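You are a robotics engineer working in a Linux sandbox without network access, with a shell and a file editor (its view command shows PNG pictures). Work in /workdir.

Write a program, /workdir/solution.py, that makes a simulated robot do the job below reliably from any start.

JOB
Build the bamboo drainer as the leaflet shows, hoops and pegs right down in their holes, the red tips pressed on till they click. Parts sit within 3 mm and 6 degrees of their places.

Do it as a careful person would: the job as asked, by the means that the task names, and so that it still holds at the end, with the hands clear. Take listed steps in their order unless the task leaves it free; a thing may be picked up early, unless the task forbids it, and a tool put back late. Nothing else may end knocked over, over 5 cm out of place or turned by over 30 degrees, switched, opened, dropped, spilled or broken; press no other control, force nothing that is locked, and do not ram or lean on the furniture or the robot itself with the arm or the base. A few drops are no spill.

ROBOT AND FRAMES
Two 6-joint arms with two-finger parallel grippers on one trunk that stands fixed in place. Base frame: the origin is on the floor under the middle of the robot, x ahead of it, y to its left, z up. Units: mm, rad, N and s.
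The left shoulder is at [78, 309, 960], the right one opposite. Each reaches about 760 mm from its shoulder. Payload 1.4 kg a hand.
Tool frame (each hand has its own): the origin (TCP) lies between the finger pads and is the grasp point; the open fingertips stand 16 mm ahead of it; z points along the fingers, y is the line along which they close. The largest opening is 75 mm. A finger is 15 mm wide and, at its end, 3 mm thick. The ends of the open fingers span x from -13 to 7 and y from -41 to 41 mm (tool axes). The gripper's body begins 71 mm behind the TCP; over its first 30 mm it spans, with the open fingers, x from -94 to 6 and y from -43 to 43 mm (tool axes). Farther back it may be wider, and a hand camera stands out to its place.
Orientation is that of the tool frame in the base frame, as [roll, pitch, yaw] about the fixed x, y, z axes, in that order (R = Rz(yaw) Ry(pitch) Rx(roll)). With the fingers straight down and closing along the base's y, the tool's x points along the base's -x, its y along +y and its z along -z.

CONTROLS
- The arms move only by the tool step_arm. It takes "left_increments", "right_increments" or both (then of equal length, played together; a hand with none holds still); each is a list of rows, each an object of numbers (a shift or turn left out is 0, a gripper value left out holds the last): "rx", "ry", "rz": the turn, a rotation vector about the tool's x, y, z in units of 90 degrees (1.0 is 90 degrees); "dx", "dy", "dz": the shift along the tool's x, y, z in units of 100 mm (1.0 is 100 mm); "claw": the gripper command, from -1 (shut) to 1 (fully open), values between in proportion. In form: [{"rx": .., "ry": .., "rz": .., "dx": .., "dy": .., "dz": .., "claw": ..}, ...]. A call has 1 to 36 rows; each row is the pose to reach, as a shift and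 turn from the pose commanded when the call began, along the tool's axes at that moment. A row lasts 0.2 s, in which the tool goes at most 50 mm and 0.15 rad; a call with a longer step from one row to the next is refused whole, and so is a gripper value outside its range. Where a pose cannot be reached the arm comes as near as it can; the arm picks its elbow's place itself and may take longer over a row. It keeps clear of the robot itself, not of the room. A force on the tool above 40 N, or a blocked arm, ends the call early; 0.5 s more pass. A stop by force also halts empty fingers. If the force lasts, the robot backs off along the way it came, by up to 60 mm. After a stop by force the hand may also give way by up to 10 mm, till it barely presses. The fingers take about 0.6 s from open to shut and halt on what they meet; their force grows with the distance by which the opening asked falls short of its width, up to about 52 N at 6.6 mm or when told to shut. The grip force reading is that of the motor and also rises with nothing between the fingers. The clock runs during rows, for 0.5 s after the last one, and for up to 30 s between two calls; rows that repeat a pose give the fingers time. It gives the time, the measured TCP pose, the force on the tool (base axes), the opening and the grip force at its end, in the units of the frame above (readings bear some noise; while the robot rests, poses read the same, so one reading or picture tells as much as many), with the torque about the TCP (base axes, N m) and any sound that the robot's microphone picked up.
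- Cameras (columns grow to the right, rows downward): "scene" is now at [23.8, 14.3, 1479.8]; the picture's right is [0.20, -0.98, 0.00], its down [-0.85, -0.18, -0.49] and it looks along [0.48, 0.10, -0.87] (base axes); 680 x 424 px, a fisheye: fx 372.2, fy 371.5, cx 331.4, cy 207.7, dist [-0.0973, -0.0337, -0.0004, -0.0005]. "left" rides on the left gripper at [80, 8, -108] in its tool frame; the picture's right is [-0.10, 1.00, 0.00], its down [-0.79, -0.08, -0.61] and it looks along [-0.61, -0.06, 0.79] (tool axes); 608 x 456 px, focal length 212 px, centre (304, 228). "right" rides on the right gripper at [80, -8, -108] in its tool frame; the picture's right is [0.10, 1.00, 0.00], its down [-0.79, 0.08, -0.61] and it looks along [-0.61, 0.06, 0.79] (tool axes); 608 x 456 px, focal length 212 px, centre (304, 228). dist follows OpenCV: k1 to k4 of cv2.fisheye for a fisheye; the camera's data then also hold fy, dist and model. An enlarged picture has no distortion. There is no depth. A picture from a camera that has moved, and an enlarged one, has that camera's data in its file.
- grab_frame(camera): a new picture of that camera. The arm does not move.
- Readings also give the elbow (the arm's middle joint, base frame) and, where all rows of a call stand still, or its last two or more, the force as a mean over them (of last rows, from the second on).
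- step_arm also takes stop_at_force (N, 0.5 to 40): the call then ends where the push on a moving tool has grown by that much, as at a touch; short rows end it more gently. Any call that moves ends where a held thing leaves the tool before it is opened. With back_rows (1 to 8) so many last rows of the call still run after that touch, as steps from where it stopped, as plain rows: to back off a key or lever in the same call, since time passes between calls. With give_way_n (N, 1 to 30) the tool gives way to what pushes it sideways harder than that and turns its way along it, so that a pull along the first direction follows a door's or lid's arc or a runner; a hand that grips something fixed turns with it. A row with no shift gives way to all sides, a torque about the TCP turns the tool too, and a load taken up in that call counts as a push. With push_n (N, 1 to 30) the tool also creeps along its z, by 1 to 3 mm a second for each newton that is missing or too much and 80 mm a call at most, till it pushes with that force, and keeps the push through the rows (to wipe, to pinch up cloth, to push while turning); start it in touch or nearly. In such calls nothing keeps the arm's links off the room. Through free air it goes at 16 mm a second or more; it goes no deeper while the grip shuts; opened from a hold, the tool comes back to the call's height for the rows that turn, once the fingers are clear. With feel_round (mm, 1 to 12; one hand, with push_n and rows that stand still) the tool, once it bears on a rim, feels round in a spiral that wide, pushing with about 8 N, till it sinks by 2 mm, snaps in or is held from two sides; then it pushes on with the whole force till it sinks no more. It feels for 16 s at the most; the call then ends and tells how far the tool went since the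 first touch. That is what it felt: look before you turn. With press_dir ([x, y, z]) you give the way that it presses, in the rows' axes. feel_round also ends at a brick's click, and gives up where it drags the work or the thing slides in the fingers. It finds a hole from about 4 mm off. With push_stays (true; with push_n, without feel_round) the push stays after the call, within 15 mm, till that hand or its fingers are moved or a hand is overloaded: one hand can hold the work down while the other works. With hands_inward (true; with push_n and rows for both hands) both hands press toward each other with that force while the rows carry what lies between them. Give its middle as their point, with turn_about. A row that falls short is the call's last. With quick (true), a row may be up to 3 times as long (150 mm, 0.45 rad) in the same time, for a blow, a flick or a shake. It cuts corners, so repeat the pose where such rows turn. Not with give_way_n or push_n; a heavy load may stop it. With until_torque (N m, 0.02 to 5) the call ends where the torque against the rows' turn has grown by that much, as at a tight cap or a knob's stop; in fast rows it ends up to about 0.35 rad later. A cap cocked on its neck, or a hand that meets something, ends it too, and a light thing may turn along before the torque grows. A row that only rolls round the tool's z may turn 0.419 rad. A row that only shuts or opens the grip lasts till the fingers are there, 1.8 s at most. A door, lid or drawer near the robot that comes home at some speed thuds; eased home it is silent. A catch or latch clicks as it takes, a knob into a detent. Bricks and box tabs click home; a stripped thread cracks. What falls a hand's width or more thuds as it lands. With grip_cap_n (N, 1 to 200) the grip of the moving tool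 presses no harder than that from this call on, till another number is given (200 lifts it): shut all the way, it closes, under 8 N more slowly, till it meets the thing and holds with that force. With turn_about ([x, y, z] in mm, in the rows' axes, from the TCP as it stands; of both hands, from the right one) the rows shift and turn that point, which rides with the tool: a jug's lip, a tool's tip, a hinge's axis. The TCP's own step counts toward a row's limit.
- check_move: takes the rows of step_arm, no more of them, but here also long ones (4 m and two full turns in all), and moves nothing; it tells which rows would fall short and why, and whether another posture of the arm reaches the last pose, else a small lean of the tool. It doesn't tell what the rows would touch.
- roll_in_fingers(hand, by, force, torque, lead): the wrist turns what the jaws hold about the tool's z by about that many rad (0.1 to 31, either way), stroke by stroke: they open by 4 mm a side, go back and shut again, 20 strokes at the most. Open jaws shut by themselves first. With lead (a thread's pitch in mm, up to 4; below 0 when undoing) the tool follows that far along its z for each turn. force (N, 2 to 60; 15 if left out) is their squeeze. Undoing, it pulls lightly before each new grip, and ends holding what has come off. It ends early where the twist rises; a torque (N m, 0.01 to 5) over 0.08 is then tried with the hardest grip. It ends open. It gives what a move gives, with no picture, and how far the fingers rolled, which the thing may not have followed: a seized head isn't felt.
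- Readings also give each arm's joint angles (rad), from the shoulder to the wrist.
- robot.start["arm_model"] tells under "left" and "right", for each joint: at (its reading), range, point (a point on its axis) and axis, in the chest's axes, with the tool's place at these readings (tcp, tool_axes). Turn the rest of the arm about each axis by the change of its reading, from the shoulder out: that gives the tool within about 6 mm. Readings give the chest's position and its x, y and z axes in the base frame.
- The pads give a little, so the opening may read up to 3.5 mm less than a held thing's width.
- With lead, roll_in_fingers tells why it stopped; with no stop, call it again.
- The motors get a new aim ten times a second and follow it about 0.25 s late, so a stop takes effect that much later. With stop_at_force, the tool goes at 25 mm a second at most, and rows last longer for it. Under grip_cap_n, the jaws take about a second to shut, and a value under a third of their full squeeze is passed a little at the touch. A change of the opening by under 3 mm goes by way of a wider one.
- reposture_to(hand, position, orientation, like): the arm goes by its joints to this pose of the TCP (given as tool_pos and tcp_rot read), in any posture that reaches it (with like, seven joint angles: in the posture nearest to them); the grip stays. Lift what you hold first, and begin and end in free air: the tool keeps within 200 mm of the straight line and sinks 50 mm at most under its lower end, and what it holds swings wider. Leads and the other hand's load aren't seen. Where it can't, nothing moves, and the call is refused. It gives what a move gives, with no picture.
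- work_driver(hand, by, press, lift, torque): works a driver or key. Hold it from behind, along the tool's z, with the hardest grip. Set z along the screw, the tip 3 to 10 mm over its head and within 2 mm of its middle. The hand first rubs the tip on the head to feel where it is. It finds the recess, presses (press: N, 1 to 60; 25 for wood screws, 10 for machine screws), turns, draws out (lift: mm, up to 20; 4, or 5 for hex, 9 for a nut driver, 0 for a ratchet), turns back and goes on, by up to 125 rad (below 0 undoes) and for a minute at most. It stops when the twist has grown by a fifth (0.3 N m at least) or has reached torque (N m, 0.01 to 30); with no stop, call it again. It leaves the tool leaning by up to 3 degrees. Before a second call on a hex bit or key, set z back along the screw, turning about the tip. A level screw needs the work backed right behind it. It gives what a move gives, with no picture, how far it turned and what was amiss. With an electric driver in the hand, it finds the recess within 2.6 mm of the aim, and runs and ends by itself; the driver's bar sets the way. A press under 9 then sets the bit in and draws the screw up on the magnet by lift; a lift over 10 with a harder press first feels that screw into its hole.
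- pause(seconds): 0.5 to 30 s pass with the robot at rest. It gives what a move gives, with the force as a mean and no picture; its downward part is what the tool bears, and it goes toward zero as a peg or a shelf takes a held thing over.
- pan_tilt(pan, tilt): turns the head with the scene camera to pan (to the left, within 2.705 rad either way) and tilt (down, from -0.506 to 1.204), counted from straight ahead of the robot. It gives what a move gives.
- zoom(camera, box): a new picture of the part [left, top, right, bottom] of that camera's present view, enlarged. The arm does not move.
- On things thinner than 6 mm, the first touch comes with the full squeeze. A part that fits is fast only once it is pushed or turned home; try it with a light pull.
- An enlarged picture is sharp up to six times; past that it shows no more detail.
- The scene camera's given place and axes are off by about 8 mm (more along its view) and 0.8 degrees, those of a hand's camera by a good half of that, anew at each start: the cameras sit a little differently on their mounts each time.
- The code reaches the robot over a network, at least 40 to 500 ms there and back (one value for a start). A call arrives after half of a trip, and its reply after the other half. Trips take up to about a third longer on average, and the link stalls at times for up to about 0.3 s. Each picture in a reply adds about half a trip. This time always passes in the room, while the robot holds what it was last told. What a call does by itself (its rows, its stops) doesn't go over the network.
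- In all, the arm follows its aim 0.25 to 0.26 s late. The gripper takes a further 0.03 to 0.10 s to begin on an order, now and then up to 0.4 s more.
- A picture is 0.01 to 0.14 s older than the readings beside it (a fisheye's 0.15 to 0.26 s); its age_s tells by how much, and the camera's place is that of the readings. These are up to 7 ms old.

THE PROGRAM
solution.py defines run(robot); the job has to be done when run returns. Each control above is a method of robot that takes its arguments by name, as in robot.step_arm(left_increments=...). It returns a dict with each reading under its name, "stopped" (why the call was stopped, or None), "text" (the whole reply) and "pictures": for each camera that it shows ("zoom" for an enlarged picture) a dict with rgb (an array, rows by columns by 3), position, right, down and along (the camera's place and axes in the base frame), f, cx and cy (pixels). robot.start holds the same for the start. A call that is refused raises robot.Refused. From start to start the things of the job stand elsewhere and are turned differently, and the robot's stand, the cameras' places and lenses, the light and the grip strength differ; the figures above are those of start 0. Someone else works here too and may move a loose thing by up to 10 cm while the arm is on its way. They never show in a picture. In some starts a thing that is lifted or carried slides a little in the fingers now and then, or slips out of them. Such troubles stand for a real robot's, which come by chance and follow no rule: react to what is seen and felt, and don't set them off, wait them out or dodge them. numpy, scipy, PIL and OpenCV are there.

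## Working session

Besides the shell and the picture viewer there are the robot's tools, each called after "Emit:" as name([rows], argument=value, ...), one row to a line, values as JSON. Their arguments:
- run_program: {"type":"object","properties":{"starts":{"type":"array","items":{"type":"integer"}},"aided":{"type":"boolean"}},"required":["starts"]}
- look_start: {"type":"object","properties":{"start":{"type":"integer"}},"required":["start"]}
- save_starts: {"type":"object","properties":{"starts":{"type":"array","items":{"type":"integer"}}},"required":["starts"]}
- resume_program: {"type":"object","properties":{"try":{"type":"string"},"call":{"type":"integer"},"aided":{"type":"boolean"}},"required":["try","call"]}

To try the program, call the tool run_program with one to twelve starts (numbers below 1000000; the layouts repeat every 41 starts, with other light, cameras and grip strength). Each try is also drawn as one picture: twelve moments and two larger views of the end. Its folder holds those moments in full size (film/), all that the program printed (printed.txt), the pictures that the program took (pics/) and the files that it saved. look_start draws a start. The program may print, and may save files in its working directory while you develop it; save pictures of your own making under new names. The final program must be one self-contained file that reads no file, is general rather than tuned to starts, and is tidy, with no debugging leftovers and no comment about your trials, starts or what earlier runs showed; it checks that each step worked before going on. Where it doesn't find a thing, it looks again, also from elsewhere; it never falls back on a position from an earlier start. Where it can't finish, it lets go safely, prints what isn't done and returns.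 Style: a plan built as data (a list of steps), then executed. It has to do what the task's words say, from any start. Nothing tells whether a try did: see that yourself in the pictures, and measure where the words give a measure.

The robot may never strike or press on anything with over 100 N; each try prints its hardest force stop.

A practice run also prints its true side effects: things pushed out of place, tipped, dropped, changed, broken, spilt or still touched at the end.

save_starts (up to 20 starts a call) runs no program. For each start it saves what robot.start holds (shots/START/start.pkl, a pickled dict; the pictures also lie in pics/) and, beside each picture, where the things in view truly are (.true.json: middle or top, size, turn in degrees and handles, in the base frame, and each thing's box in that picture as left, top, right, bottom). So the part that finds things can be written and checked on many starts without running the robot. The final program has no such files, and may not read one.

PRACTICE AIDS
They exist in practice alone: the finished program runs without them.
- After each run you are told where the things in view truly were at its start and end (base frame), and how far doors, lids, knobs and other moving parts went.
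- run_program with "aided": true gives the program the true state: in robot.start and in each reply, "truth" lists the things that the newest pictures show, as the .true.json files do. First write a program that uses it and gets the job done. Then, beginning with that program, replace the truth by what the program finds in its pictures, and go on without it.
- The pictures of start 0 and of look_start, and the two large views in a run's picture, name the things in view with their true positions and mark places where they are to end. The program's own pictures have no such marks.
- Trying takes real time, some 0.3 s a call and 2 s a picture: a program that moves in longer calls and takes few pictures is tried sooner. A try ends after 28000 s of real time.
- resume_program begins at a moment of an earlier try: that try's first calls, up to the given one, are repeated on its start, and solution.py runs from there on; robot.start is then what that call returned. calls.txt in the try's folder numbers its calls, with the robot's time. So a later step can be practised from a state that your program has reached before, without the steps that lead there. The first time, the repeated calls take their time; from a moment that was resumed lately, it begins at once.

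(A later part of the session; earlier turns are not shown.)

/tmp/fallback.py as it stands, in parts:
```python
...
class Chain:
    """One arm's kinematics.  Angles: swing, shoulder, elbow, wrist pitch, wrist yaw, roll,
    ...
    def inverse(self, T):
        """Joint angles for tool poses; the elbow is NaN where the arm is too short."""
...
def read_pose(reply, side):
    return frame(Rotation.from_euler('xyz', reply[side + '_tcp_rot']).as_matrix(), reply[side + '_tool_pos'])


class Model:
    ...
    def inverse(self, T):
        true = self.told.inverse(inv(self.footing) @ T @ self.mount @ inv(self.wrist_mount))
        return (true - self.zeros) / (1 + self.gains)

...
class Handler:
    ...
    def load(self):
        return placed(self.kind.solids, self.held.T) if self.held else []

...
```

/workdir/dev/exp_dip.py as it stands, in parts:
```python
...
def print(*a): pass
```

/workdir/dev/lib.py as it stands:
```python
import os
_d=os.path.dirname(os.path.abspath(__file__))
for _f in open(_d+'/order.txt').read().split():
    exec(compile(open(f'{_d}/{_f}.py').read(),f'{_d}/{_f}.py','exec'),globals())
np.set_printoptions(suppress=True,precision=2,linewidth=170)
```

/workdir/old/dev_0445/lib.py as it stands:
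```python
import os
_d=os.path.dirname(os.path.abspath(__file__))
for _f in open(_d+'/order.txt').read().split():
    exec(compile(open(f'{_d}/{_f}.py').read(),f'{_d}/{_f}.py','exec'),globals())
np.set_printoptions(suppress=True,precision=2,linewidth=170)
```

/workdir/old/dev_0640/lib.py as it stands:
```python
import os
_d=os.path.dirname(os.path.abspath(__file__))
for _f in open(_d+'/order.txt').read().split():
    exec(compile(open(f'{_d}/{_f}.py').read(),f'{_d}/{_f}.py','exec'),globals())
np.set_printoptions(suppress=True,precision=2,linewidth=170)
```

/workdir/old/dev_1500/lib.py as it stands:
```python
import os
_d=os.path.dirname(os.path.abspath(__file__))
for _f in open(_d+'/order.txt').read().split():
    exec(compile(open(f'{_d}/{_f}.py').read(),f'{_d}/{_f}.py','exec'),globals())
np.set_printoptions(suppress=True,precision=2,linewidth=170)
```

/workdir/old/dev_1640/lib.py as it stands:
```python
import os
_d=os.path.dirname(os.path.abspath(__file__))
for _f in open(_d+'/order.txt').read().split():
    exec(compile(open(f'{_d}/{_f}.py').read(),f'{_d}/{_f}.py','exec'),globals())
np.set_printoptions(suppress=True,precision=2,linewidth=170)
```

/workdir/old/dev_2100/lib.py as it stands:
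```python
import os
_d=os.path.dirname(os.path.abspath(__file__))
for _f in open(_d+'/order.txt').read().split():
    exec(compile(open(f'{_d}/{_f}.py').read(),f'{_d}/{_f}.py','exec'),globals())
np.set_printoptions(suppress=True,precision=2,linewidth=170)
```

```bash
cd /workdir; cat dev/dbg.py dev/rec.py dev/logs.py; cat dev/vision.py
```

```text
# ---------------------------------------------------------------- dev tracing
import traceback as _tb
_R = None; _T = []; _Q = [0]
def _say(*a): _T.append('%3d ' % len(_R.log) + ' '.join(str(x) for x in a))
def _f(v, n=1): return '[' + ' '.join('%.*f' % (n, x) for x in np.ravel(v)) + ']'
def _g(g): return _f(g[:3]) + _f(np.degrees(g[3:]))
_view_init = View.__init__
def _vi(self, picture, T): _view_init(self, picture, T); self.n = picture.get('n')
View.__init__ = _vi
_align = align
def align(view, body, others, likely, pivot=(0, 0, 0), tries=150, swell=0.08):
    f = _align(view, body, others, likely, pivot, tries, swell)
    if not _Q[0]: _R.note('fit', view.n, view.outline(body.at(f.T), others)[1].astype(np.float32), f.support, f.T, body.T, view.T)
    if _Q[0]: return f
    if tries > 100 and _H[0] is not None: _R.note('ctx', view.n, _H[0].kind.name, _H[0].arm.tool, _H[0].arm.opening, likely, pivot)
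    if tries > 100:
        P = frame(None, pivot)
        _say('   fit pic', view.n, 'solids', len(body.solids), 'sup %.2f n %d' % (f.support, f.count), 'moved', _g(gap(body.T @ P, f.T @ P)))
    return f
def _wrap(cls, name, after=None, before=None):
    f = getattr(cls, name)
    def g(self, *a, **k):
        if before: before(self, *a, **k)
        r = f(self, *a, **k)
        if after: after(self, r, *a, **k)
        return r
    setattr(cls, name, g)
_H = [None, None]
_fit0 = Track.fit
def _fit(t, view, others, drift, carrier=np.eye(4)):
    _Q[0] = _H[0] is not None and t is _H[0].held and drift is not HELD_FAST
    try: return _fit0(t, view, others, drift, carrier)
    finally: _Q[0] = 0
Track.fit = _fit
def _acc(t, fit, carrier=np.eye(4)):
    g = gap(carrier @ t.T @ frame(None, t.pivot), fit.T @ frame(None, t.pivot))
    if _H[0] is not None and t is _H[0].held and np.linalg.norm(g[:3]) > 2.5: _say('  SLID', _g(g), 'sup %.2f' % fit.support)
_wrap(Track, 'accept', before=_acc)
_wrap(Bench, 'search', after=lambda b, r, t, m, reach, eye: _R and len(_R.log) > 75 and _say(' SEARCH', t.kind.name, reach, type(eye).__name__, r is not None and _f(carry(r, t.kind.height / 2 * UP), 0) + _f(r[:3, 2])))
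def _slack(a, *x, **k):
    over = (a.strain < np.minimum(a.sag, 0) - SLACK) | (a.strain > np.maximum(a.sag, 0) + SLACK)
    if over.any(): _say('  slack', np.flatnonzero(over), _f((a.strain - a.sag) / FRICTION))
_wrap(Arm, 'follow', before=_slack)
def _off():
    h, seat = _H
    return _g(h.offset(seat)) if h is not None and h.held is not None and seat is not None else ''
def _lean(T): return '%.0f' % np.degrees(np.arccos(min(1, -T[2, 2])))
def _take(h): _H[:] = h, None; _say('TAKE', h.kind.name, _f(h.part.middle, 0), 'lean', _lean(h.grasp), h.arm.side, '' if stands(h.part.T) else 'TUMBLED ' + _f(h.part.T[:3, 2]))
_wrap(Handler, 'take', before=_take)
_wrap(Handler, 'deliver', before=lambda h, p: (_H.__setitem__(1, None), _say('FIT', _f(p.pose[:3, 3]), p.holder and p.holder.kind.name, _f(p.pose[:3, 2]))))
def _enter(h, seat, aside): _H[:] = h, seat; _say(' enter lean', _lean(h.arm.tool), _off())
_wrap(Handler, 'enter', before=_enter, after=lambda h, r, *a: _say('  corr [0.0 0.0 0.0] bias', _f(h.bias)))
def _truth(h):
    t = next((r['truth'] for _, _, r in _R.log[::-1] if 'truth' in r), None)
    if not t or h.held is None: return ''
    me = carry(h.arm.tool @ h.held.T, h.kind.height / 2 * UP); key = h.kind.name.split()[-1]
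    mine = [x for x in t if x['name'].split()[-1] == key]
    if not mine: return ''
    x = min(mine, key=lambda x: np.linalg.norm(x['centre'] - me))
    b = _R.start['truth']; b = next((y for y in b if y['name'] == 'drainer base'), None)
    if b is None: return ''
    c = np.array(b['centre']) + [0, 0, 7]; seen = h.as_seen(h.bench.base.T)
    T = seen @ inv(frame(h.bench.base.T[:3, :3], c))
    return 'ERR ' + _f(me - carry(T, x['centre'])) + ' tilt true %s mine %.0f' % (x['tilt'], np.degrees(np.arccos(min(1, (h.arm.tool @ h.held.T)[2, 2]))))
_wrap(Handler, 'look', after=lambda h, r, *a, **k: h.held is not None and _say('  look', _off(), _truth(h)))
_wrap(Arm, 'settle', after=lambda a, r, goal, point, *x, **k: _say('  settle', r, _g(gap(goal @ frame(None, point), a.tool @ frame(None, point)))))
_wrap(Arm, 'go', after=lambda a, r, *x, **k: _off() and _say('  go', _off(), 'F', _f(a.reply[a.side + '_force'], 0)))
_wrap(Arm, 'spiral', after=lambda a, r, *x, **k: _say('  wriggle', _off(), 'F', _f(a.reply[a.side + '_force'], 0)))
_wrap(Arm, 'bear', after=lambda a, r, q, lag, p, force: _say('  bear', force, _off(), 'F', _f(a.reply[a.side + '_force'], 0)))
_wrap(Arm, 'set_opening', after=lambda a, r, *x, **k: _say('  opening', a.opening, 'grip', a.reply[a.side + '_grasp_force']))
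_wrap(Handler, 'seen_in_place', after=lambda h, r, view, seat: _say(' SEEN', h.kind.name, None if r is None else _g(gap(seat, r))))
_wrap(Handler, 'put_back', before=lambda h: _say(' PUT BACK'))
def _tr(self, *a): Exception.__init__(self, *a); _R and _say(' retreat Trouble:', *a)
Trouble.__init__ = _tr
def _read(a, r, reply):
    t = [l for l in reply['text'].split('\n') if l and not l.startswith(('left', 'right', 'time', 'chest', 'head', 'stops so far'))]
    if _R and len(_R.log) > 1 and (t or reply.get('stopped')): _say('  !!', t, reply.get('stopped'))
_wrap(Arm, 'read', after=_read)
work = run
def run(robot):
    global _R
    _R = Rec(robot)
    try:
        work(_R)
    except Exception:
        _say(_tb.format_exc()[-1500:]); print(_T[-1].strip().split('\n')[-1])
    finally:
        _R.save(); open('trace.txt', 'w').write('\n'.join(_T) + '\n')
_wrap(Handler, 'set_upright', before=lambda h, t: _say(' UPRIGHT'))
_wrap(Handler, 'sees_whole', after=lambda h, r: _say(' WHOLE', r))
_wrap(Arm, 'note_sag', before=lambda a: np.abs(a.strain).max() > MOST_SAG and _say('  REBASE', _f(np.degrees(a.strain))))
_wrap(Bench, 'shows', after=lambda b, r, part, T: not r and _say(' NOT SHOWN', part.kind.name, _f(T[:3, 3], 0)))


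# ---------------------------------------------------------------- dev recorder
import pickle as _pk, time as _tm
class Rec:
    def __init__(self, robot):
        self._r = robot; self.start = robot.start; self.Refused = robot.Refused; self.log = []; self.npic = 0; self.notes = []
        self.log.append(('start', {}, self._strip(robot.start, False)))
    def _strip(self, r, count=True):
        o = {k: v for k, v in r.items() if k != 'pictures'}
        o['pictures'] = {}
        for c, p in r.get('pictures', {}).items():
            o['pictures'][c] = {k: v for k, v in p.items() if k != 'rgb'}
            if count:
                o['pictures'][c]['n'] = p['n'] = self.npic; self.npic += 1
        return o
    def __getattr__(self, name):
        f = getattr(self._r, name)
        def call(**kw):
            try:
                r = f(**kw)
            except self.Refused as e:
                self.log.append((name, kw, {'refused': str(e)})); raise
            self.log.append((name, kw, self._strip(r)))
            return r
        return call
    def note(self, *a):
        self.notes.append((len(self.log) - 1,) + a)
    def save(self):
        _pk.dump({'log': self.log, 'notes': self.notes}, open('log.pkl', 'wb'))
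import pickle, glob, json, os, numpy as np, cv2
class Log:
    def __init__(s, d):
        s.d=d; L=pickle.load(open(d+'/log.pkl','rb')); s.log=L['log']; s.notes=L['notes']
        s.files=[f for f in sorted(glob.glob(d+'/pics/*.png'),key=lambda f:int(os.path.basename(f).split('_')[0])) if not os.path.basename(f).startswith('000')]
        s.meta={p['n']:(i,c,p) for i,(n,kw,r) in enumerate(s.log) for c,p in r.get('pictures',{}).items() if 'n' in p}
    def pic(s,n):
        p=dict(s.meta[n][2]); p['rgb']=np.ascontiguousarray(cv2.imread(s.files[n])[:,:,::-1]); return p


# ---------------------------------------------------------------- pictures

FAINT_EDGE = 0.015     # change of brightness per pixel, as a share, that counts as half an edge
CHANGE = 0.15          # change of colour, as a share of the brightness, that counts as one
EDGE_SAMPLES = 40      # how many edge points count as independent
MOST_ZOOM = 5.5


class View:
    """An enlarged picture and the pose of the camera that took it."""

    def __init__(self, picture, T):
        self.rgb, self.T = picture['rgb'], T
        self.f, self.centre = picture['f'], np.array([picture['cx'], picture['cy']])
        self.size = np.array(self.rgb.shape[1::-1])
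        r, g, b = cv2.split(cv2.GaussianBlur(self.rgb.astype(np.float32), (0, 0), 0.7))
        self.tones = np.dstack([(r + g + b) / 3, r - g, g - b])

    def project(self, points, T=None):
        c = carry(inv(self.T if T is None else T), points)
        return c[..., :2] / np.maximum(c[..., 2:], 1e-3) * self.f + self.centre

    def on_level(self, pixels, z):
        """Where the pixels' rays meet the level z."""
        rays = np.c_[(pixels - self.centre) / self.f, np.ones(len(pixels))] @ self.T[:3, :3].T
        return self.T[:3, 3] + rays * (z - self.T[2, 3]) / np.minimum(rays[:, 2:], -1e-6)

    def inside(self, pixels, border=0):
        return ((pixels > border) & (pixels < self.size - border)).all(-1)

    def outline(self, body, others=(), apart=7.0):
        """The body's edge points that show in the picture: points, pixels, picture normals, swelling."""
        eye = self.T[:3, 3]
        points, tangents, swelling = body.edges(eye, apart * np.linalg.norm(body.T[:3, 3] - eye) / self.f)
        pixels = self.project(points)
        keep = self.inside(pixels, 5) & (np.abs((unit(points - eye) * tangents).sum(1)) < 0.985)
        keep[keep] = ~hidden([body, *others], eye, points[keep])
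        points, pixels = points[keep], pixels[keep]
        along = unit(self.project(points + 0.05 * tangents[keep]) - pixels)
        return points, pixels, along[:, ::-1] * [1, -1], swelling[keep]

    def covered(self, bodies):
        """A mask of the pixels that the bodies take up, leaving out boards."""
        mask = np.zeros(self.rgb.shape[:2], np.uint8)
        for body in bodies:
            for solid in body.solids:
                pixels = self.project(Body([solid], body.T).edges(self.T[:3, 3], 3.0)[0])
                if solid.reach < 100 and len(pixels):
                    cv2.fillConvexPoly(mask, cv2.convexHull(pixels.astype(np.int32)), 1)
        return cv2.dilate(mask, np.ones((5, 5), np.uint8)) > 0

    def edged(self, bodies):
        """A mask of the pixels on the bodies' edges."""
        mask = np.zeros(self.rgb.shape[:2], np.uint8)
        for body in bodies:
            mask[tuple(self.outline(body, apart=2.0)[1].astype(int).T[::-1])] = 1
        return cv2.dilate(mask, np.ones((7, 7), np.uint8)) > 0

    def changed_since(self, older):
        """A mask of the pixels that look other than in some older pictures from the same spot."""
        pixels = np.dstack(np.meshgrid(*[np.arange(count) + 0.5 for count in self.size]))
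        points, mask = carry(self.T, np.dstack([pixels - self.centre, np.full(pixels.shape[:2], self.f)])), True
        for old in older:
            then = old.project(points)
            a = cv2.remap(old.tones, (then - 0.5).astype(np.float32), None, cv2.INTER_LINEAR)
            b = cv2.GaussianBlur(self.tones, (0, 0), 0.7 * np.sqrt(max((self.f / old.f) ** 2 - 1, 0.01)))
            mask = mask & (~old.inside(then, 3) | (np.linalg.norm(a - b, axis=2) > CHANGE * (b[..., 0] + 12)))
        return cv2.dilate(np.uint8(mask), np.ones((7, 7), np.uint8)) > 0

    def crossings(self, pixels, normals, reach):
        """The edges that cross each normal within reach: offsets (px) and weights, n by k."""
        offsets = np.arange(-reach - 3, reach + 4, dtype=np.float32)
        line = pixels[:, None] + offsets[:, None] * normals[:, None] - 0.5
        tones = 0.0
        for aside in (-3.0, -1.5, 0.0, 1.5, 3.0):
            spot = (line + aside * normals[:, None, ::-1] * [1, -1]).astype(np.float32)
            tones = tones + cv2.remap(self.tones, spot, None, cv2.INTER_LINEAR, borderMode=cv2.BORDER_REPLICATE) / 5
        slope = np.linalg.norm(tones[:, 2:] - tones[:, :-2], axis=2) / 2
        before, here, after = slope[:, :-2], slope[:, 1:-1], slope[:, 2:]
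        peak = (here > before) & (here >= after)
        weight = peak * here ** 2 / (here ** 2 + (FAINT_EDGE * (tones[:, 2:-2, 0] + 12.0)) ** 2)
        place = offsets[2:-2] + 0.5 * (after - before) / np.maximum(2 * here - before - after, 1e-9) * peak
        best = np.argsort(-weight, axis=1)[:, :2 + reach // 4]
        return np.take_along_axis(place, best, 1), np.take_along_axis(weight, best, 1)

    def leverage(self, points, normals, pivot):
        """How far each edge point moves along its normal (px) for a nudge about the pivot."""
        c = carry(inv(self.T), points)
        pull = np.c_[normals, -(normals * c[:, :2]).sum(1) / c[:, 2]] * self.f / c[:, 2:] @ self.T[:3, :3].T
        return np.c_[pull, np.cross(points - pivot, pull)]


def told_pose(picture):
    u, _, v = np.linalg.svd(np.array([picture['right'], picture['down'], picture['along']]).T)
    return frame(u @ v, picture['position'])


def enlarged(robot, camera, pixels, whole, shape):
    """A picture of the part of the camera's view that holds the pixels; shape is its size at no zoom."""
    whole, shape = np.array(whole, float), np.array(shape, float)
    low, high = np.clip(pixels.min(0), 0, whole), np.clip(pixels.max(0), 0, whole)
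    size = shape * np.clip(((high - low) / shape).max(), 1 / MOST_ZOOM, (whole / shape).min())
    corner = np.clip((low + high - size) / 2, 0, whole - size)
    return robot.zoom(camera=camera, box=[int(round(v)) for v in (*corner, *(corner + size))])['pictures']['zoom']


def doubt(shift, turn):
    """The likely nudges of a pose, as columns: so many mm along and degrees about its axes."""
    return np.diag(np.r_[np.broadcast_to(shift, 3), np.radians(np.broadcast_to(turn, 3))])


def own_axes(T, likely):
    """Likely nudges that are given in the outer axes, in those of T."""
    return np.kron(np.eye(2), T[:3, :3].T) @ likely


def joined(*doubts):
    u, s, _ = np.linalg.svd(np.hstack(doubts))
    return u * s


def slack_in(firmness):
    """The likely errors, as columns, of values that are known so firmly."""
    values, vectors = np.linalg.eigh(firmness)
    return vectors / np.sqrt(np.maximum(values, 1.0))


Fit = namedtuple('Fit', 'T support count spread')


def align(view, body, others, likely, pivot=(0, 0, 0), tries=150, swell=0.08):
    """The pose near the body's at which its edges lie best on those in the picture.

    likely: the likely nudges about the pivot, both in the body's frame; others may hide it; its rods may
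    look thicker or thinner by swell.  Gives the pose, the share of edge points that lie on an edge, their
    number, and the nudges that are still likely."""
    axes = np.kron(np.eye(2), body.T[:3, :3])
    centre = frame(None, carry(body.T, pivot))
    state, chance = np.zeros(7), np.random.default_rng(0)

    def posed():
        return nudged(centre, axes @ likely @ state[:6]) @ inv(centre) @ body.T

    for play, count in ((1e3, tries), (3.0, tries // 2), (1e-3, 0), (1e-3, 0)):
        points, pixels, normals, swelling = view.outline(body.at(posed()), others)
        if len(points) < 8:
            return Fit(body.T, 0.0, len(points), likely)
        J = view.leverage(points, normals, carry(posed(), pivot))
        J = np.c_[J @ axes @ likely, swell * (J[:, :3] * swelling).sum(1)]
        scatter = slack_in(J.T @ J / (len(J) * play ** 2) + np.eye(7))
        typical = np.percentile(np.linalg.norm(J @ scatter, axis=1), 80)
        offsets, weights = view.crossings(pixels + state[6] * J[:, 6:] * normals, normals,
                                          int(np.clip(3 * typical + 4, 4, 70)))
        steps = np.vstack([np.zeros(7), 1.2 * chance.normal(size=(count, 7)) @ scatter.T])
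        worth = min(1.0, EDGE_SAMPLES / len(J))
        for width in np.geomspace(max(typical / 3, 1.5), 1.2, 8):
            merit = weights * np.exp(-0.5 * ((offsets - (steps @ J.T)[..., None]) / width) ** 2)
            targets, merit = offsets[np.arange(len(J)), merit.argmax(2)], merit.max(2)
            rating = worth * merit.sum(1) - 0.25 * ((state + steps) ** 2).sum(1)
            firmness = 2 * worth * merit / width ** 2
            H = (firmness[:, None] * J.T) @ J + np.eye(7)
            steps = np.linalg.solve(H, ((firmness * targets) @ J - state)[..., None])[..., 0]
            best = np.argsort(-rating)[:max(1, int(len(steps) * 0.7))]
            steps = steps[best]
        state = state + steps[0]
    return Fit(posed(), merit[best[0]].mean(), len(J), joined(likely @ slack_in(H[best[0]])[:6]))


def dark_spots(view):
    """The middles and areas (px) of small dark spots on bright wood."""
    red = view.rgb[:, :, 0].astype(np.float32)
    ground = cv2.morphologyEx(red, cv2.MORPH_CLOSE, np.ones((51, 51), np.uint8))
    _, labels, stats, _ = cv2.connectedComponentsWithStats((red < 0.6 * ground).astype(np.uint8))
    spots = []
    for i, (x, y, w, h, area) in enumerate(stats):
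        if area < 8 or max(w, h) > 50 or min(x, y) < 5 or x + w > view.size[0] - 5 or y + h > view.size[1] - 5:
            continue
        patch = np.s_[y - 5:y + h + 5, x - 5:x + w + 5]
        away = cv2.distanceTransform((labels[patch] != i).astype(np.uint8), cv2.DIST_L2, 3)
        wood = view.rgb[patch][(away > 2.5) & (away <= 5)].astype(float)
        r, g, b = np.median(wood, 0)
        if r > 1.15 * b and g > 0.55 * r and wood[:, 0].std() < 0.1 * r and red[patch][away == 0].min() < 0.7 * r:
            share = np.clip((1 - red[patch] / r) * 2 - 0.3, 0, 1) * (away <= 2.5)
            rows, columns = np.indices(share.shape)
            spots.append([(columns * share).sum() / share.sum() + x - 4.5,
                          (rows * share).sum() / share.sum() + y - 4.5, share.sum()])
    return np.array(spots).reshape(-1, 3)
```

```bash
cd /workdir; time python3 dev/jump2.py 040_start31 10 360 2>&1 | cut -c1-170 | head -90; python3 - <<'E'
import pickle,numpy as np
L=pickle.load(open('/workdir/runs/040_start31/log.pkl','rb'))
s=L['log'][0][2]
m=s['arm_model']['left']
print(np.degrees(m['range']).round(1)); print(np.degrees(m['at']).round(1))
E
```

```text
161 q [ 32.   2. -62.] read [400.4  19.5 -27.5] true-read [16.4 -1.9  6. ] model-read [21.2 -2.2  6.8]
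165 q [ 28.   2. -59.] read [401.6  23.9 -29.1] true-read [15.5 -2.3  6.2] model-read [19.7 -2.4  6.8]
174 q [ 28.   2. -58.] read [401.8  23.8 -28.4] true-read [15.2 -2.3  6.1] model-read [19.7 -2.3  6.8]
89 q [ 28.   1. -57.] read [402.1  24.5 -28.3] true-read [15.2 -2.1  6. ] model-read [19.6 -2.4  6.8]
186 q [ 28.   1. -57.] read [402.7  23.9 -27.6] true-read [15.3 -2.3  6.1] model-read [19.6 -2.3  6.8]
148 q [ 31.  -2. -57.] read [410.8  23.1 -27.6] true-read [15.7 -2.1  6.1] model-read [19.8 -2.3  6.8]
142 q [ 30.  -3. -55.] read [415.   24.  -27.2] true-read [14.7 -2.   6.1] model-read [19.4 -2.3  6.8]
87 q [ 27.  -5. -48.] read [419.   28.4 -26.4] true-read [12.8 -2.2  6. ] model-read [17.7 -2.4  6.8]
195 q [ 34.  -6. -50.] read [422.6  22.2 -21.9] true-read [15.1 -1.8  5.8] model-read [19.1 -2.1  6.5]
140 q [ 30.  -9. -48.] read [430.1  27.  -26.4] true-read [13.  -2.1  6. ] model-read [18.1 -2.3  6.8]
306 q [ 36. -12. -44.] read [436.9  22.2 -19.3] true-read [ 9.7 -1.2  5. ] model-read [17.4 -1.8  6.3]
193 q [ 33. -15. -39.] read [443.2  27.3 -20.5] true-read [11.  -1.8  5.4] model-read [16.7 -2.1  6.4]
97 q [ 32. -35. -24.] read [483.1  38.3 -27.5] true-read [ 9.2 -2.2  6.2] model-read [12.4 -2.3  6.7]
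138 q [ 32. -35. -24.] read [483.1  38.  -27.6] true-read [ 8.8 -2.1  6.2] model-read [12.5 -2.3  6.7]
297 q [ 53. -40. -39.] read [490.9  18.9 -25.2] true-read [14.  -1.9  6.7] model-read [20.  -1.9  7. ]
290 q [ 54. -41. -37.] read [492.5  18.8 -24.7] true-read [13.6 -1.9  6.7] model-read [19.9 -1.8  6.9]
280 q [ 54. -43. -37.] read [494.3  19.8 -25.9] true-read [12.5 -1.9  6.7] model-read [19.6 -1.9  6.9]
258 q [ 55. -43. -39.] read [494.4  19.  -26.9] true-read [12.8 -1.9  6.7] model-read [19.9 -1.9  7. ]
202 q [ 37. -43. -17.] read [494.8  36.4 -22.3] true-read [ 8.2 -2.1  5.9] model-read [12.  -2.1  6.3]
133 q [ 54. -43. -39.] read [495.   20.2 -28.6] true-read [ 9.6 -1.7  5.9] model-read [19.6 -1.9  7. ]
134 q [ 54. -43. -39.] read [495.   20.2 -28.6] true-read [12.4 -1.7  6.3] model-read [19.6 -1.9  7. ]
269 q [ 55. -43. -36.] read [495.3  19.4 -25.3] true-read [12.6 -1.9  6.8] model-read [19.7 -1.9  6.9]
254 q [ 58. -44. -40.] read [495.5  15.6 -24.8] true-read [13.6 -1.6  6.8] model-read [20.9 -1.7  7. ]
315 q [ 39. -47. -13.] read [499.3  36.5 -20.6] true-read [ 3.9 -1.8  5.7] model-read [10.5 -1.9  6.2]
338 q [ 59. -47. -35.] read [499.8  16.5 -22.9] true-read [11.3 -1.6  6.7] model-read [20.4 -1.7  6.9]
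351 q [ 56. -47. -33.] read [499.9  20.2 -24.8] true-read [10.2 -1.9  6.7] model-read [19.2 -1.9  6.9]
352 q [ 56. -47. -33.] read [499.9  20.2 -24.8] true-read [10.7 -2.   6.7] model-read [19.2 -1.9  6.9]
116 q [ 56. -48. -36.] read [500.9  20.3 -27.9] true-read [ 7.5 -2.   6.5] model-read [19.3 -1.9  7. ]
342 q [ 56. -49. -32.] read [501.7  20.4 -24.7] true-read [ 9.6 -1.9  6.7] model-read [19.  -1.9  6.9]
343 q [ 56. -49. -32.] read [501.7  20.4 -24.7] true-read [10.2 -2.1  6.8] model-read [19.  -1.9  6.9]
113 q [ 56. -50. -34.] read [502.9  21.5 -28.3] true-read [ 7.  -2.2  6.8] model-read [18.8 -2.   7. ]
317 q [ 42. -50. -25.] read [503.   35.5 -33.2] true-read [ 6.5 -2.3  6.6] model-read [13.5 -2.3  6.9]
237 q [ 59. -51. -34.] read [503.8  18.5 -25.5] true-read [ 7.8 -1.7  6.6] model-read [19.7 -1.8  7. ]
319 q [ 53. -51. -28.] read [504.   24.5 -26. ] true-read [ 6.7 -1.8  6.6] model-read [17.5 -2.   6.9]
109 q [ 43. -52. -27.] read [504.4  34.6 -35.2] true-read [ 5.2 -2.3  6.6] model-read [13.9 -2.4  7. ]
99 q [ 44. -52. -26.] read [504.6  33.9 -33.7] true-read [ 6.4 -2.   6. ] model-read [14.1 -2.4  7. ]
235 q [ 58. -52. -32.] read [504.7  20.3 -26.1] true-read [ 6.9 -1.8  6.7] model-read [19.  -1.9  7. ]
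101 q [ 53. -53. -29.] read [505.7  25.8 -29.4] true-read [ 4.4 -2.4  7. ] model-read [17.1 -2.1  7. ]
102 q [ 53. -53. -29.] read [505.7  25.8 -29.4] true-read [ 4.  -2.4  6.9] model-read [17.1 -2.1  7. ]
231 q [ 46. -53. -26.] read [505.9  32.9 -33.2] true-read [ 4.8 -2.2  6.7] model-read [14.4 -2.3  6.9]
321 q [ 59. -54. -29.] read [506.4  19.9 -23.6] true-read [ 5.5 -1.8  6.7] model-read [19.  -1.8  6.9]
233 q [ 55. -54. -28.] read [506.7  23.9 -26.6] true-read [ 4.6 -2.   6.7] model-read [17.6 -2.   6.9]
210 q [ 61. -54. -32.] read [506.7  18.4 -25.3] true-read [ 4.1 -1.6  6.6] model-read [19.5 -1.8  7. ]
206 q [ 56. -55. -28.] read [507.2  23.8 -27.1] true-read [ 2.8 -2.   6.5] model-read [17.7 -2.   6.9]
208 q [ 59. -55. -31.] read [507.2  20.4 -26.4] true-read [ 2.8 -1.6  6.2] model-read [18.9 -1.9  7. ]
325 q [ 60. -55. -29.] read [507.3  19.3 -23.6] true-read [ 3.6 -1.7  6.6] model-read [19.1 -1.8  6.9]
111 q [ 55. -55. -28.] read [507.4  24.3 -28. ] true-read [ 2.5 -2.   6.4] model-read [17.5 -2.   7. ]
204 q [ 46. -55. -24.] read [507.6  33.4 -32.8] true-read [ 2.8 -2.   6.3] model-read [14.1 -2.3  6.9]
[[-148.  173.]
 [ -88.  118.]
 [   0.    0.]
 [   2.  175.]
 [ -88.   88.]
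 [   2.  178.]
 [-118.  118.]]
[-32.    5.3   0.   90.5  84.1  91.  -32. ]
real	0m9.413s
user	0m17.901s
sys	0m0.262s
```

```bash
cd /workdir; cat > dev/jump3.py <<'E'
import sys; sys.path.insert(0,'dev')
from lib import *; from logs import Log
L=Log('runs/'+sys.argv[1]); start=L.log[0][2]; side='left'
ch=Chain(start['arm_model'][side],np.array(start['chest position']))
for i in map(int,sys.argv[2:]):
    r=next(L.log[j][2] for j in range(i,0,-1) if side+'_joint angles' in L.log[j][2])
    q=ch.inverse(read_pose(r,side)); j=np.degrees(np.array(r[side+'_joint angles']))[[0,1,3,4,5,6]]-[0,0,90,90,90,0]
    t=next((L.log[k][2]['truth'] for k in range(i,0,-1) if 'truth' in L.log[k][2] and any(y['name']=='drainer base' for y in L.log[k][2]['truth'])))
    b=next(y for y in t if y['name']=='drainer base')
    print(i,np.degrees(q).round(1),j.round(1),(j-np.degrees(q))[1:4].round(2),b['centre'],b['yaw'])
E
python3 dev/jump3.py 040_start31 87 97 99 101 111 113 116 133 202 204 210 237 254 297 315 338; cat dev/jump.py
```

```text
87 [ -3.3  26.8  -4.7 -48.4 -11.2  -4.5] [  3.3  26.8  -4.8 -48.3 -11.2   4.4] [ 0.04 -0.06  0.13] [556.0, -17.0, 758.0] -95.0
97 [ -4.2  31.5 -34.9 -24.1 -11.4  -4.7] [  4.1  31.6 -35.  -24.1 -11.5   4.7] [ 0.1  -0.07 -0.  ] [556.0, -17.0, 758.0] -95.0
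99 [-19.3  44.2 -51.9 -26.   -8.6 -16.8] [ 19.3  44.2 -51.8 -26.1  -8.6  16.7] [-0.05  0.1  -0.09] [556.0, -17.0, 758.0] -95.0
101 [-20.   52.9 -53.  -29.3  -8.3 -17.1] [ 20.   53.  -53.3 -29.1  -8.3  17.1] [ 0.14 -0.24  0.16] [556.0, -17.0, 758.0] -95.0
111 [-19.7  55.3 -54.9 -28.3  -8.5 -16.8] [ 19.7  55.2 -54.7 -28.5  -8.5  16.8] [-0.15  0.24 -0.17] [556.0, -17.0, 758.0] -95.0
113 [-19.8  55.8 -50.1 -34.   -8.7 -16.9] [ 19.8  56.  -50.6 -33.7  -8.6  16.9] [ 0.19 -0.45  0.29] [556.0, -17.0, 758.0] -95.0
116 [-19.8  56.  -48.2 -35.7  -8.6 -16.9] [ 19.8  56.1 -48.3 -35.6  -8.6  16.9] [ 0.07 -0.1   0.07] [556.0, -17.0, 758.0] -95.0
133 [-19.9  53.7 -43.3 -39.   -8.4 -17. ] [ 19.9  53.8 -43.3 -39.   -8.4  17. ] [ 0.08 -0.05  0.01] [556.0, -17.0, 758.0] -95.0
202 [ -0.3  37.4 -43.1 -16.6 -22.5  -2.7] [  0.3  37.4 -43.1 -16.7 -22.5   2.7] [-0.02 -0.01 -0.09] [556.0, -17.0, 758.0] -95.0
204 [-16.1  46.4 -55.3 -23.9 -19.2 -15.8] [ 16.1  46.5 -55.4 -23.8 -19.2  15.8] [ 0.12 -0.12  0.09] [556.0, -17.0, 758.0] -95.0
210 [-17.   60.9 -54.2 -32.  -18.6 -16.2] [ 17.   60.9 -54.3 -31.9 -18.5  16.2] [ 0.05 -0.13  0.12] [556.0, -17.0, 758.0] -95.0
237 [-16.9  59.2 -51.  -33.7 -19.3 -16. ] [ 16.9  59.1 -50.9 -33.8 -19.3  16. ] [-0.16  0.12 -0.09] [556.0, -17.0, 758.0] -95.0
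254 [-16.8  58.5 -43.6 -39.7 -19.5 -16.2] [ 16.8  58.5 -43.8 -39.6 -19.5  16.2] [ 0.02 -0.18  0.11] [556.0, -17.0, 758.0] -95.0
297 [-15.5  53.5 -40.2 -38.5 -19.7 -15.3] [ 15.5  53.6 -40.3 -38.4 -19.7  15.3] [ 0.08 -0.17  0.17] [556.0, -17.0, 758.0] -95.0
315 [  9.4  39.1 -46.8 -12.9 -20.3   8.4] [ -9.4  39.1 -46.8 -12.9 -20.3  -8.4] [-0.03  0.    0.04] [556.0, -17.0, 758.0] -95.0
338 [-15.   59.4 -47.2 -35.1 -14.3 -12.6] [ 15.   59.4 -47.3 -35.  -14.2  12.6] [ 0.06 -0.09  0.06] [556.0, -17.0, 758.0] -95.0
import sys; sys.path.insert(0,'dev')
from lib import *; from logs import Log
L=Log('runs/'+sys.argv[1]); start=L.log[0][2]; side='left'
ch=Chain(start['arm_model'][side],np.array(start['chest position']))
fits=[x for x in L.notes if x[1]=='fit' and x[2] is not None]
B=[x for x in fits if len(x[3])>350 and L.log[L.meta[x[2]][0]][1].get('camera')=='scene'][0][5]; B=upright(B[:3,3],yaw_of(B))
lo,hi=int(sys.argv[2]),int(sys.argv[3])
for n,(i,c,p) in sorted(L.meta.items()):
    if not lo<=i<=hi or L.log[i][1].get('camera')!=side: continue
    r=next(L.log[j][2] for j in range(i,0,-1) if side+'_joint angles' in L.log[j][2])
    q=ch.inverse(read_pose(r,side)); J=np.array(r[side+'_joint angles'])[[0,1,3,4,5,6]]
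    sg=np.sign(start['arm_model'][side]['axis'][0][2]); qj=(J-np.array([0,0,1,1,1,0])*np.pi/2)*[sg,1,1,1,-sg,sg]
    vt=[x[7] for x in fits if x[2]==n]
    told=told_pose(p); s=''
    if vt:
        view=View(L.pic(n),vt[0]); f=align(view,Body(BASE.solids,B),[],doubt(8,1.0),(-80,0,0),tries=1500)
        if f.support>0.55 and f.count>60:
            true=B@inv(f.T)@vt[0]; P=inv(true)@frame(None,carry(B,[-106,0,0]))
            s='sup %.2f model-true %s %s told-true %s'%(f.support,gap(true@P,vt[0]@P)[:3].round(1),np.degrees(gap(true,vt[0])[3:]).round(1),gap(true@P,told@P)[:3].round(0))
    print(i,'q',np.degrees(q[1:4]).round(1),'j-q',np.degrees(qj-q)[1:4].round(1),s)
```

```bash
cd /workdir; cat > dev/jump4.py <<'E'
import sys; sys.path.insert(0,'dev')
from lib import *; from logs import Log
L=Log('runs/'+sys.argv[1]); start=L.log[0][2]; side='left'
ch=Chain(start['arm_model'][side],np.array(start['chest position']))
lo,hi=int(sys.argv[2]),int(sys.argv[3])
for i in range(lo,hi):
    n,kw,r=L.log[i]
    if 'truth' not in r or kw.get('camera')!=side: continue
    rr=next(L.log[j][2] for j in range(i,0,-1) if side+'_joint angles' in L.log[j][2])
    T=read_pose(rr,side); q=ch.inverse(T)
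    hs=[y for y in r['truth'] if 'hoop' in y['name']]
    if not hs: continue
    h=min(hs,key=lambda y:np.linalg.norm(np.array(y['centre'])-T[:3,3]))
    print(i,'q',np.degrees(q[:4]).round(1),'tcp',T[:3,3].round(1),'hoop',h['centre'],h['tilt'],'d',(np.array(h['centre'])-T[:3,3]).round(1),'F',rr[side+'_force'],rr[side+'_opening'])
E
python3 dev/jump4.py 040_start31 88 345 | cut -c1-190; grep -n "" runs/040_start31/trace.txt | sed -n '/TAKE/,$p' | head -70 | cut -c1-170
```

```text
89 q [ -3.8  27.7   1.4 -57.4] tcp [515.9 232.8 898.3] hoop [521.0, 231.0, 801.0] 0 d [  5.1  -1.8 -97.3] F [-1.3, 0.6, 1.2] 24.0
97 q [ -4.2  31.5 -34.9 -24.1] tcp [ 525.5  229.6 1029.6] hoop [522.0, 231.0, 965.0] 1 d [ -3.5   1.4 -64.6] F [-4.8, 0.5, -3.3] 4.6
99 q [-19.3  44.2 -51.9 -26. ] tcp [ 552.8   88.1 1021.1] hoop [554.0, 96.0, 951.0] 5 d [  1.2   7.9 -70.1] F [-4.1, 2.2, -5.0] 4.6
101 q [-20.   52.9 -53.  -29.3] tcp [569.   75.8 953.3] hoop [559.0, 89.0, 878.0] 0 d [-10.   13.2 -75.3] F [-11.2, 3.8, -3.7] 4.6
102 q [-20.   52.9 -53.  -29.3] tcp [569.   75.8 953.3] hoop [559.0, 89.0, 878.0] 0 d [-10.   13.2 -75.3] F [-11.2, 3.8, -3.7] 4.6
109 q [-18.9  43.4 -51.6 -27. ] tcp [ 556.    90.4 1029.1] hoop [556.0, 98.0, 956.0] 6 d [  0.    7.6 -73.1] F [-5.1, 2.6, -4.7] 4.6
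111 q [-19.7  55.3 -54.9 -28.3] tcp [571.3  77.6 939.9] hoop [559.0, 91.0, 868.0] 1 d [-12.3  13.4 -71.9] F [-7.2, 2.9, -3.1] 4.6
113 q [-19.8  55.8 -50.1 -34. ] tcp [577.1  73.8 915.8] hoop [567.0, 87.0, 843.0] 1 d [-10.1  13.2 -72.8] F [10.4, -2.8, 1.8] 4.6
116 q [-19.8  56.  -48.2 -35.7] tcp [577.3  74.2 904.8] hoop [568.0, 87.0, 834.0] 2 d [ -9.3  12.8 -70.8] F [5.8, -2.1, 0.2] 4.6
133 q [-19.9  53.7 -43.3 -39. ] tcp [574.9  74.6 902.8] hoop [570.0, 85.0, 836.0] 1 d [ -4.9  10.4 -66.8] F [-10.9, 4.5, -2.2] 4.6
134 q [-19.9  53.7 -43.3 -39. ] tcp [574.9  74.6 902.8] hoop [571.0, 85.0, 836.0] 1 d [ -3.9  10.4 -66.8] F [-10.9, 4.5, -2.2] 4.6
138 q [ -4.2  31.9 -35.  -24.5] tcp [ 527.4  228.  1027.7] hoop [524.0, 231.0, 963.0] 1 d [ -3.4   3.  -64.7] F [-0.8, -0.2, 0.8] 4.6
140 q [ -4.   30.3  -9.1 -47.7] tcp [525.  227.1 924.8] hoop [521.0, 228.0, 861.0] 1 d [ -4.    0.9 -63.8] F [1.5, -0.3, 1.5] 4.6
142 q [ -3.5  30.5  -3.2 -54.5] tcp [524.6 230.2 899.4] hoop [521.0, 230.0, 835.0] 0 d [ -3.6  -0.2 -64.4] F [1.1, -0.3, 0.6] 4.6
148 q [ -3.5  30.6  -1.7 -56.5] tcp [524.7 230.9 892.2] hoop [522.0, 231.0, 828.0] 0 d [ -2.7   0.1 -64.2] F [-4.8, -0.4, -1.9] 4.6
161 q [ -3.4  32.4   2.1 -62. ] tcp [524.  230.8 865. ] hoop [521.0, 232.0, 801.0] 1 d [ -3.    1.2 -64. ] F [0.4, 0.5, 0.0] 4.6
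165 q [ -2.9  28.2   1.7 -59. ] tcp [520.5 234.1 895.9] hoop [521.0, 233.0, 801.0] 1 d [  0.5  -1.1 -94.9] F [3.5, -0.9, -0.6] 24.4
174 q [ -2.7  28.4   1.6 -58.4] tcp [518.8 236.8 894.3] hoop [521.0, 233.0, 801.0] 1 d [  2.2  -3.8 -93.3] F [0.4, -0.1, -1.4] 24.2
186 q [ -2.9  28.4   1.2 -57.3] tcp [515.8 236.3 894.1] hoop [521.0, 231.0, 801.0] 0 d [  5.2  -5.3 -93.1] F [0.7, -0.6, -1.1] 23.8
193 q [  0.9  32.7 -14.5 -38.6] tcp [513.2 241.3 935.1] hoop [521.0, 231.0, 801.0] 0 d [   7.8  -10.3 -134.1] F [-5.0, 0.5, -0.6] 23.8
195 q [  0.4  33.7  -6.1 -49.5] tcp [515.9 237.8 892.4] hoop [521.0, 231.0, 801.0] 0 d [  5.1  -6.8 -91.4] F [-0.2, 0.0, 0.9] 23.8
202 q [ -0.3  37.4 -43.1 -16.6] tcp [ 523.4  232.1 1026.8] hoop [520.0, 232.0, 965.0] 1 d [ -3.4  -0.1 -61.8] F [-5.3, -0.5, -3.4] 4.3
204 q [-16.1  46.4 -55.3 -23.9] tcp [ 552.4   89.5 1025.2] hoop [552.0, 98.0, 956.0] 7 d [ -0.4   8.5 -69.2] F [-8.4, 3.0, -4.7] 4.3
206 q [-17.   55.7 -54.8 -28.1] tcp [567.   76.7 943. ] hoop [557.0, 89.0, 874.0] 1 d [-10.   12.3 -69. ] F [-8.4, 2.3, -3.0] 4.3
208 q [-17.   59.1 -54.8 -30.8] tcp [575.5  74.6 914.2] hoop [565.0, 88.0, 847.0] 1 d [-10.5  13.4 -67.2] F [-10.8, 3.7, -2.6] 4.3
210 q [-17.   60.9 -54.2 -32. ] tcp [576.9  74.5 895.7] hoop [564.0, 88.0, 828.0] 1 d [-12.9  13.5 -67.7] F [-9.5, 3.7, -2.1] 4.3
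231 q [-15.9  45.8 -53.2 -25.8] tcp [ 554.9   90.1 1021.8] hoop [556.0, 98.0, 951.0] 8 d [  1.1   7.9 -70.8] F [-9.1, 1.7, -4.8] 4.3
233 q [-16.7  55.3 -54.1 -27.7] tcp [564.5  78.7 943.9] hoop [556.0, 91.0, 875.0] 1 d [ -8.5  12.3 -68.9] F [1.1, 0.1, 1.2] 4.3
235 q [-16.8  57.9 -52.  -31.9] tcp [572.1  75.5 912.6] hoop [564.0, 88.0, 845.0] 1 d [ -8.1  12.5 -67.6] F [1.6, 0.3, 0.4] 4.3
237 q [-16.9  59.2 -51.  -33.7] tcp [574.1  74.3 896.5] hoop [566.0, 87.0, 830.0] 0 d [ -8.1  12.7 -66.5] F [-6.9, 2.5, -2.1] 4.3
254 q [-16.8  58.5 -43.6 -39.7] tcp [571.2  75.7 869.8] hoop [566.0, 87.0, 805.0] 1 d [ -5.2  11.3 -64.8] F [-7.3, 2.0, -0.4] 4.3
258 q [-15.9  54.7 -42.8 -38.8] tcp [572.8  84.3 899.1] hoop [566.0, 87.0, 805.0] 1 d [ -6.8   2.7 -94.1] F [5.7, -1.4, 0.1] 23.5
269 q [-15.5  54.6 -43.4 -36.4] tcp [567.9  89.9 901.6] hoop [566.0, 87.0, 805.0] 1 d [ -1.9  -2.9 -96.6] F [3.0, -0.6, -0.9] 24.1
280 q [-15.5  53.8 -42.7 -37. ] tcp [569.2  91.4 904.5] hoop [566.0, 90.0, 805.0] 3 d [ -3.2  -1.4 -99.5] F [5.8, -1.9, -0.2] 23.7
290 q [-15.4  54.2 -41.4 -37.5] tcp [565.4  92.  894.8] hoop [566.0, 90.0, 805.0] 3 d [  0.6  -2.  -89.8] F [-1.5, -1.0, -1.5] 23.9
297 q [-15.5  53.5 -40.2 -38.5] tcp [564.9  90.3 895.7] hoop [566.0, 90.0, 805.0] 3 d [  1.1  -0.3 -90.7] F [-0.3, -0.2, -1.7] 24.2
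304 q [  9.9  35.1 -20.  -33.1] tcp [516.6 330.6 934.8] hoop [524.0, 319.0, 801.0] 0 d [   7.4  -11.6 -133.8] F [-4.0, -0.3, -0.6] 24.2
306 q [ 10.   36.5 -11.9 -43.9] tcp [522.5 329.6 891.1] hoop [524.0, 319.0, 801.0] 0 d [  1.5 -10.6 -90.1] F [-0.3, 0.4, 1.8] 24.2
315 q [  9.4  39.1 -46.8 -12.9] tcp [ 524.6  324.8 1024.5] hoop [521.0, 318.0, 962.0] 2 d [ -3.6  -6.8 -62.5] F [4.8, 1.0, 1.7] 4.4
317 q [-14.   41.8 -50.2 -24.8] tcp [ 552.5  123.1 1034.6] hoop [556.0, 129.0, 965.0] 9 d [  3.5   5.9 -69.6] F [-2.8, 1.8, -2.2] 4.4
319 q [-14.8  53.3 -51.2 -28.1] tcp [571.  111.7 941.4] hoop [564.0, 121.0, 874.0] 2 d [ -7.    9.3 -67.4] F [1.5, -0.1, 0.4] 4.4
321 q [-15.   59.2 -53.8 -28.9] tcp [578.3 109.1 901.7] hoop [566.0, 121.0, 835.0] 1 d [-12.3  11.9 -66.7] F [-4.2, 0.9, -1.5] 4.4
325 q [-15.   60.3 -54.9 -29.1] tcp [581.  107.9 897. ] hoop [567.0, 120.0, 830.0] 1 d [-14.   12.1 -67. ] F [-1.0, 0.3, -0.4] 4.4
338 q [-15.   59.4 -47.2 -35.1] tcp [578.6 108.7 870.6] hoop [570.0, 119.0, 806.0] 1 d [ -8.6  10.3 -64.6] F [-9.8, 2.2, -2.4] 4.4
342 q [-14.4  56.3 -49.  -32. ] tcp [578.7 114.5 905.7] hoop [569.0, 120.0, 805.0] 0 d [  -9.7    5.5 -100.7] F [-1.2, -0.8, -0.9] 23.5
343 q [-14.4  56.3 -49.  -32. ] tcp [578.7 114.5 905.7] hoop [569.0, 120.0, 805.0] 0 d [  -9.7    5.5 -100.7] F [-1.2, -0.8, -0.9] 23.5
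8: 86 TAKE tall hoop [510 229 807] lean 22 left 
9: 88    fit pic 46 solids 53 sup 0.79 n 452 moved [0.5 -1.8 -1.5][-0.0 0.2 -0.3]
10: 90    fit pic 47 solids 53 sup 0.73 n 391 moved [0.2 0.2 -0.5][0.1 0.1 -0.0]
11: 91   settle True [0.2 0.6 -2.1][0.0 -0.6 0.0]
12: 94   settle True [0.3 -0.3 1.2][-0.1 0.2 -0.1]
13: 95   opening 4.6 grip 59.1
14: 98    fit pic 48 solids 13 sup 0.86 n 160 moved [0.4 0.1 -0.3][1.1 -0.6 0.0]
15: 98 FIT [-106.2 0.0 -18.0] base [0.0 0.0 1.0]
16:100    fit pic 49 solids 13 sup 0.89 n 134 moved [-0.0 -0.0 -0.0][-0.0 -0.0 -0.0]
17:100    fit pic 49 solids 14 sup 0.91 n 235 moved [-0.6 -2.2 -0.5][0.3 0.8 -0.2]
18:100   look  ERR [0.9 0.6 -1.1] tilt true 5 mine 5
19:100   slack [2] [0.2 -0.5 -3.7 0.0 -0.7 -0.7]
20:102    fit pic 50 solids 13 sup 0.87 n 134 moved [0.0 0.0 -0.2][0.0 0.0 0.0]
21:102    fit pic 50 solids 14 sup 0.22 n 224 moved [1.2 -0.7 0.2][0.1 0.0 -0.2]
22:103    fit pic 51 solids 14 sup 0.21 n 194 moved [0.5 -0.6 0.1][0.2 0.0 -0.2]
23:103  WHOLE False
24:103  retreat Trouble: the hand does not see the base where it was
25:108 FIT [-106.2 0.0 -18.0] base [0.0 0.0 1.0]
26:110    fit pic 55 solids 13 sup 0.86 n 134 moved [-0.1 -0.0 0.1][-0.0 0.0 -0.0]
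27:110    fit pic 55 solids 14 sup 0.91 n 190 moved [3.8 -4.2 2.8][-0.2 0.3 -0.4]
28:110   look  ERR [0.5 0.4 -1.9] tilt true 6 mine 7
29:110   slack [2 3] [-0.2 0.6 -3.8 4.5 0.0 0.0]
30:111   REBASE [-0.1 0.5 -2.6 1.1 -0.3 0.0]
31:112    fit pic 56 solids 13 sup 0.87 n 134 moved [-0.1 0.0 0.0][0.0 -0.0 0.0]
32:112    fit pic 56 solids 14 sup 0.90 n 227 moved [5.1 -1.2 1.9][0.2 0.2 0.0]
33:112   look  ERR [1.1 0.5 -1.6] tilt true 1 mine 1
34:114    fit pic 57 solids 13 sup 0.88 n 134 moved [-0.0 -0.0 0.0][0.0 0.0 -0.0]
35:114    fit pic 57 solids 14 sup 0.88 n 206 moved [-1.3 0.0 1.4][-0.1 -0.1 0.0]
36:114   look  ERR [1.2 0.4 -2.2] tilt true 1 mine 1
37:114  enter lean 22 [1.0 -1.1 36.2][-0.0 0.2 -0.1]
38:116   settle True [0.6 -0.2 0.5][0.2 0.6 -0.1]
39:117    fit pic 58 solids 13 sup 0.90 n 171 moved [0.0 -0.0 0.3][0.0 0.1 -0.0]
40:117    fit pic 58 solids 13 sup 0.94 n 100 moved [-0.8 1.0 -2.3][0.0 -0.2 0.0]
41:117   look [1.1 -1.1 28.1][0.2 0.9 -0.1] ERR [1.1 0.1 -1.3] tilt true 2 mine 1
42:117   slack [2 3] [-0.0 -0.5 3.7 -2.9 0.5 0.1]
43:119   slack [2 3] [-0.2 -1.4 5.2 -5.1 1.0 -0.2]
44:120   slack [2] [-0.2 -0.9 3.0 -2.0 0.9 0.2]
45:121   settle False [0.7 -0.7 3.0][0.1 0.3 -0.2]
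46:123   wriggle [-0.2 0.3 16.2][0.4 -0.1 0.2] F [1 -0 -2]
47:123   corr [0.0 0.0 0.0] bias [0.0 0.0 0.0]
48:124   bear 0.0 [1.1 0.8 15.3][0.1 -0.3 0.2] F [2 -0 3]
49:125   bear 3.0 [-0.9 1.0 13.1][0.3 -0.2 0.1] F [-10 3 -1]
50:126   bear 3.0 [-0.6 0.9 13.2][0.3 -0.2 0.1] F [-7 2 -0]
51:127   bear 0.0 [0.6 0.0 21.0][-0.0 -0.5 0.0] F [-0 0 -1]
52:127   slack [3] [0.5 1.7 0.8 -2.9 -1.0 0.6]
53:128   go [2.3 -0.7 20.0][0.0 -0.5 0.1] F [-6 3 -2]
54:128  enter lean 23 [2.3 -0.7 20.0][0.0 -0.5 0.1]
55:129   slack [2] [1.2 -0.4 2.9 -1.4 -0.7 1.0]
56:131   slack [2 3] [0.7 -0.7 5.0 -3.7 0.3 0.3]
57:133   settle False [-0.1 -0.8 1.4][0.1 0.2 -0.0]
58:134    fit pic 59 solids 13 sup 0.89 n 172 moved [0.0 0.0 0.1][0.2 0.0 -0.0]
59:134    fit pic 59 solids 13 sup 0.17 n 108 moved [0.2 0.7 -0.5][0.1 -0.0 -0.0]
60:135    fit pic 60 solids 14 sup 0.38 n 198 moved [1.1 2.0 -2.6][-0.3 0.3 0.1]
61:135  WHOLE False
62:135  retreat Trouble: the hand does not see the base where it was
63:136   REBASE [0.1 -1.0 2.7 -2.0 0.0 -0.1]
64:136   go [19.4 -7.5 159.8][-4.2 -10.7 -0.2] F [5 -2 3]
65:137  PUT BACK
66:137 FIT [66.0 -60.0 -17.0] hoop packing [0.0 0.0 1.0]
67:137   slack [0 2 3 4] [-4.5 0.8 -3.9 2.9 3.8 -0.7]
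68:139    fit pic 61 solids 13 sup 0.85 n 138 moved [-0.0 0.0 -0.1][0.0 0.1 -0.0]
69:139    fit pic 61 solids 40 sup 0.79 n 229 moved [0.8 -2.0 -0.0][-0.0 0.0 -0.3]
70:139   look  ERR [1.3 0.4 -1.6] tilt true 1 mine 1
71:141    fit pic 62 solids 13 sup 0.86 n 138 moved [-0.0 0.0 -0.0][0.0 0.0 0.0]
72:141    fit pic 62 solids 40 sup 0.78 n 275 moved [0.6 2.8 -1.0][0.0 -0.0 0.2]
73:141   look  ERR [2.0 0.2 -0.6] tilt true 1 mine 1
74:143    fit pic 63 solids 13 sup 0.87 n 138 moved [-0.0 0.0 -0.1][-0.0 0.0 0.0]
75:143    fit pic 63 solids 40 sup 0.77 n 289 moved [-0.1 -0.0 0.2][0.0 0.1 -0.0]
76:143   look  ERR [3.0 1.1 -0.7] tilt true 0 mine 0
77:143  enter lean 23 [0.7 -0.6 33.8][-0.0 -0.1 -0.3]
```

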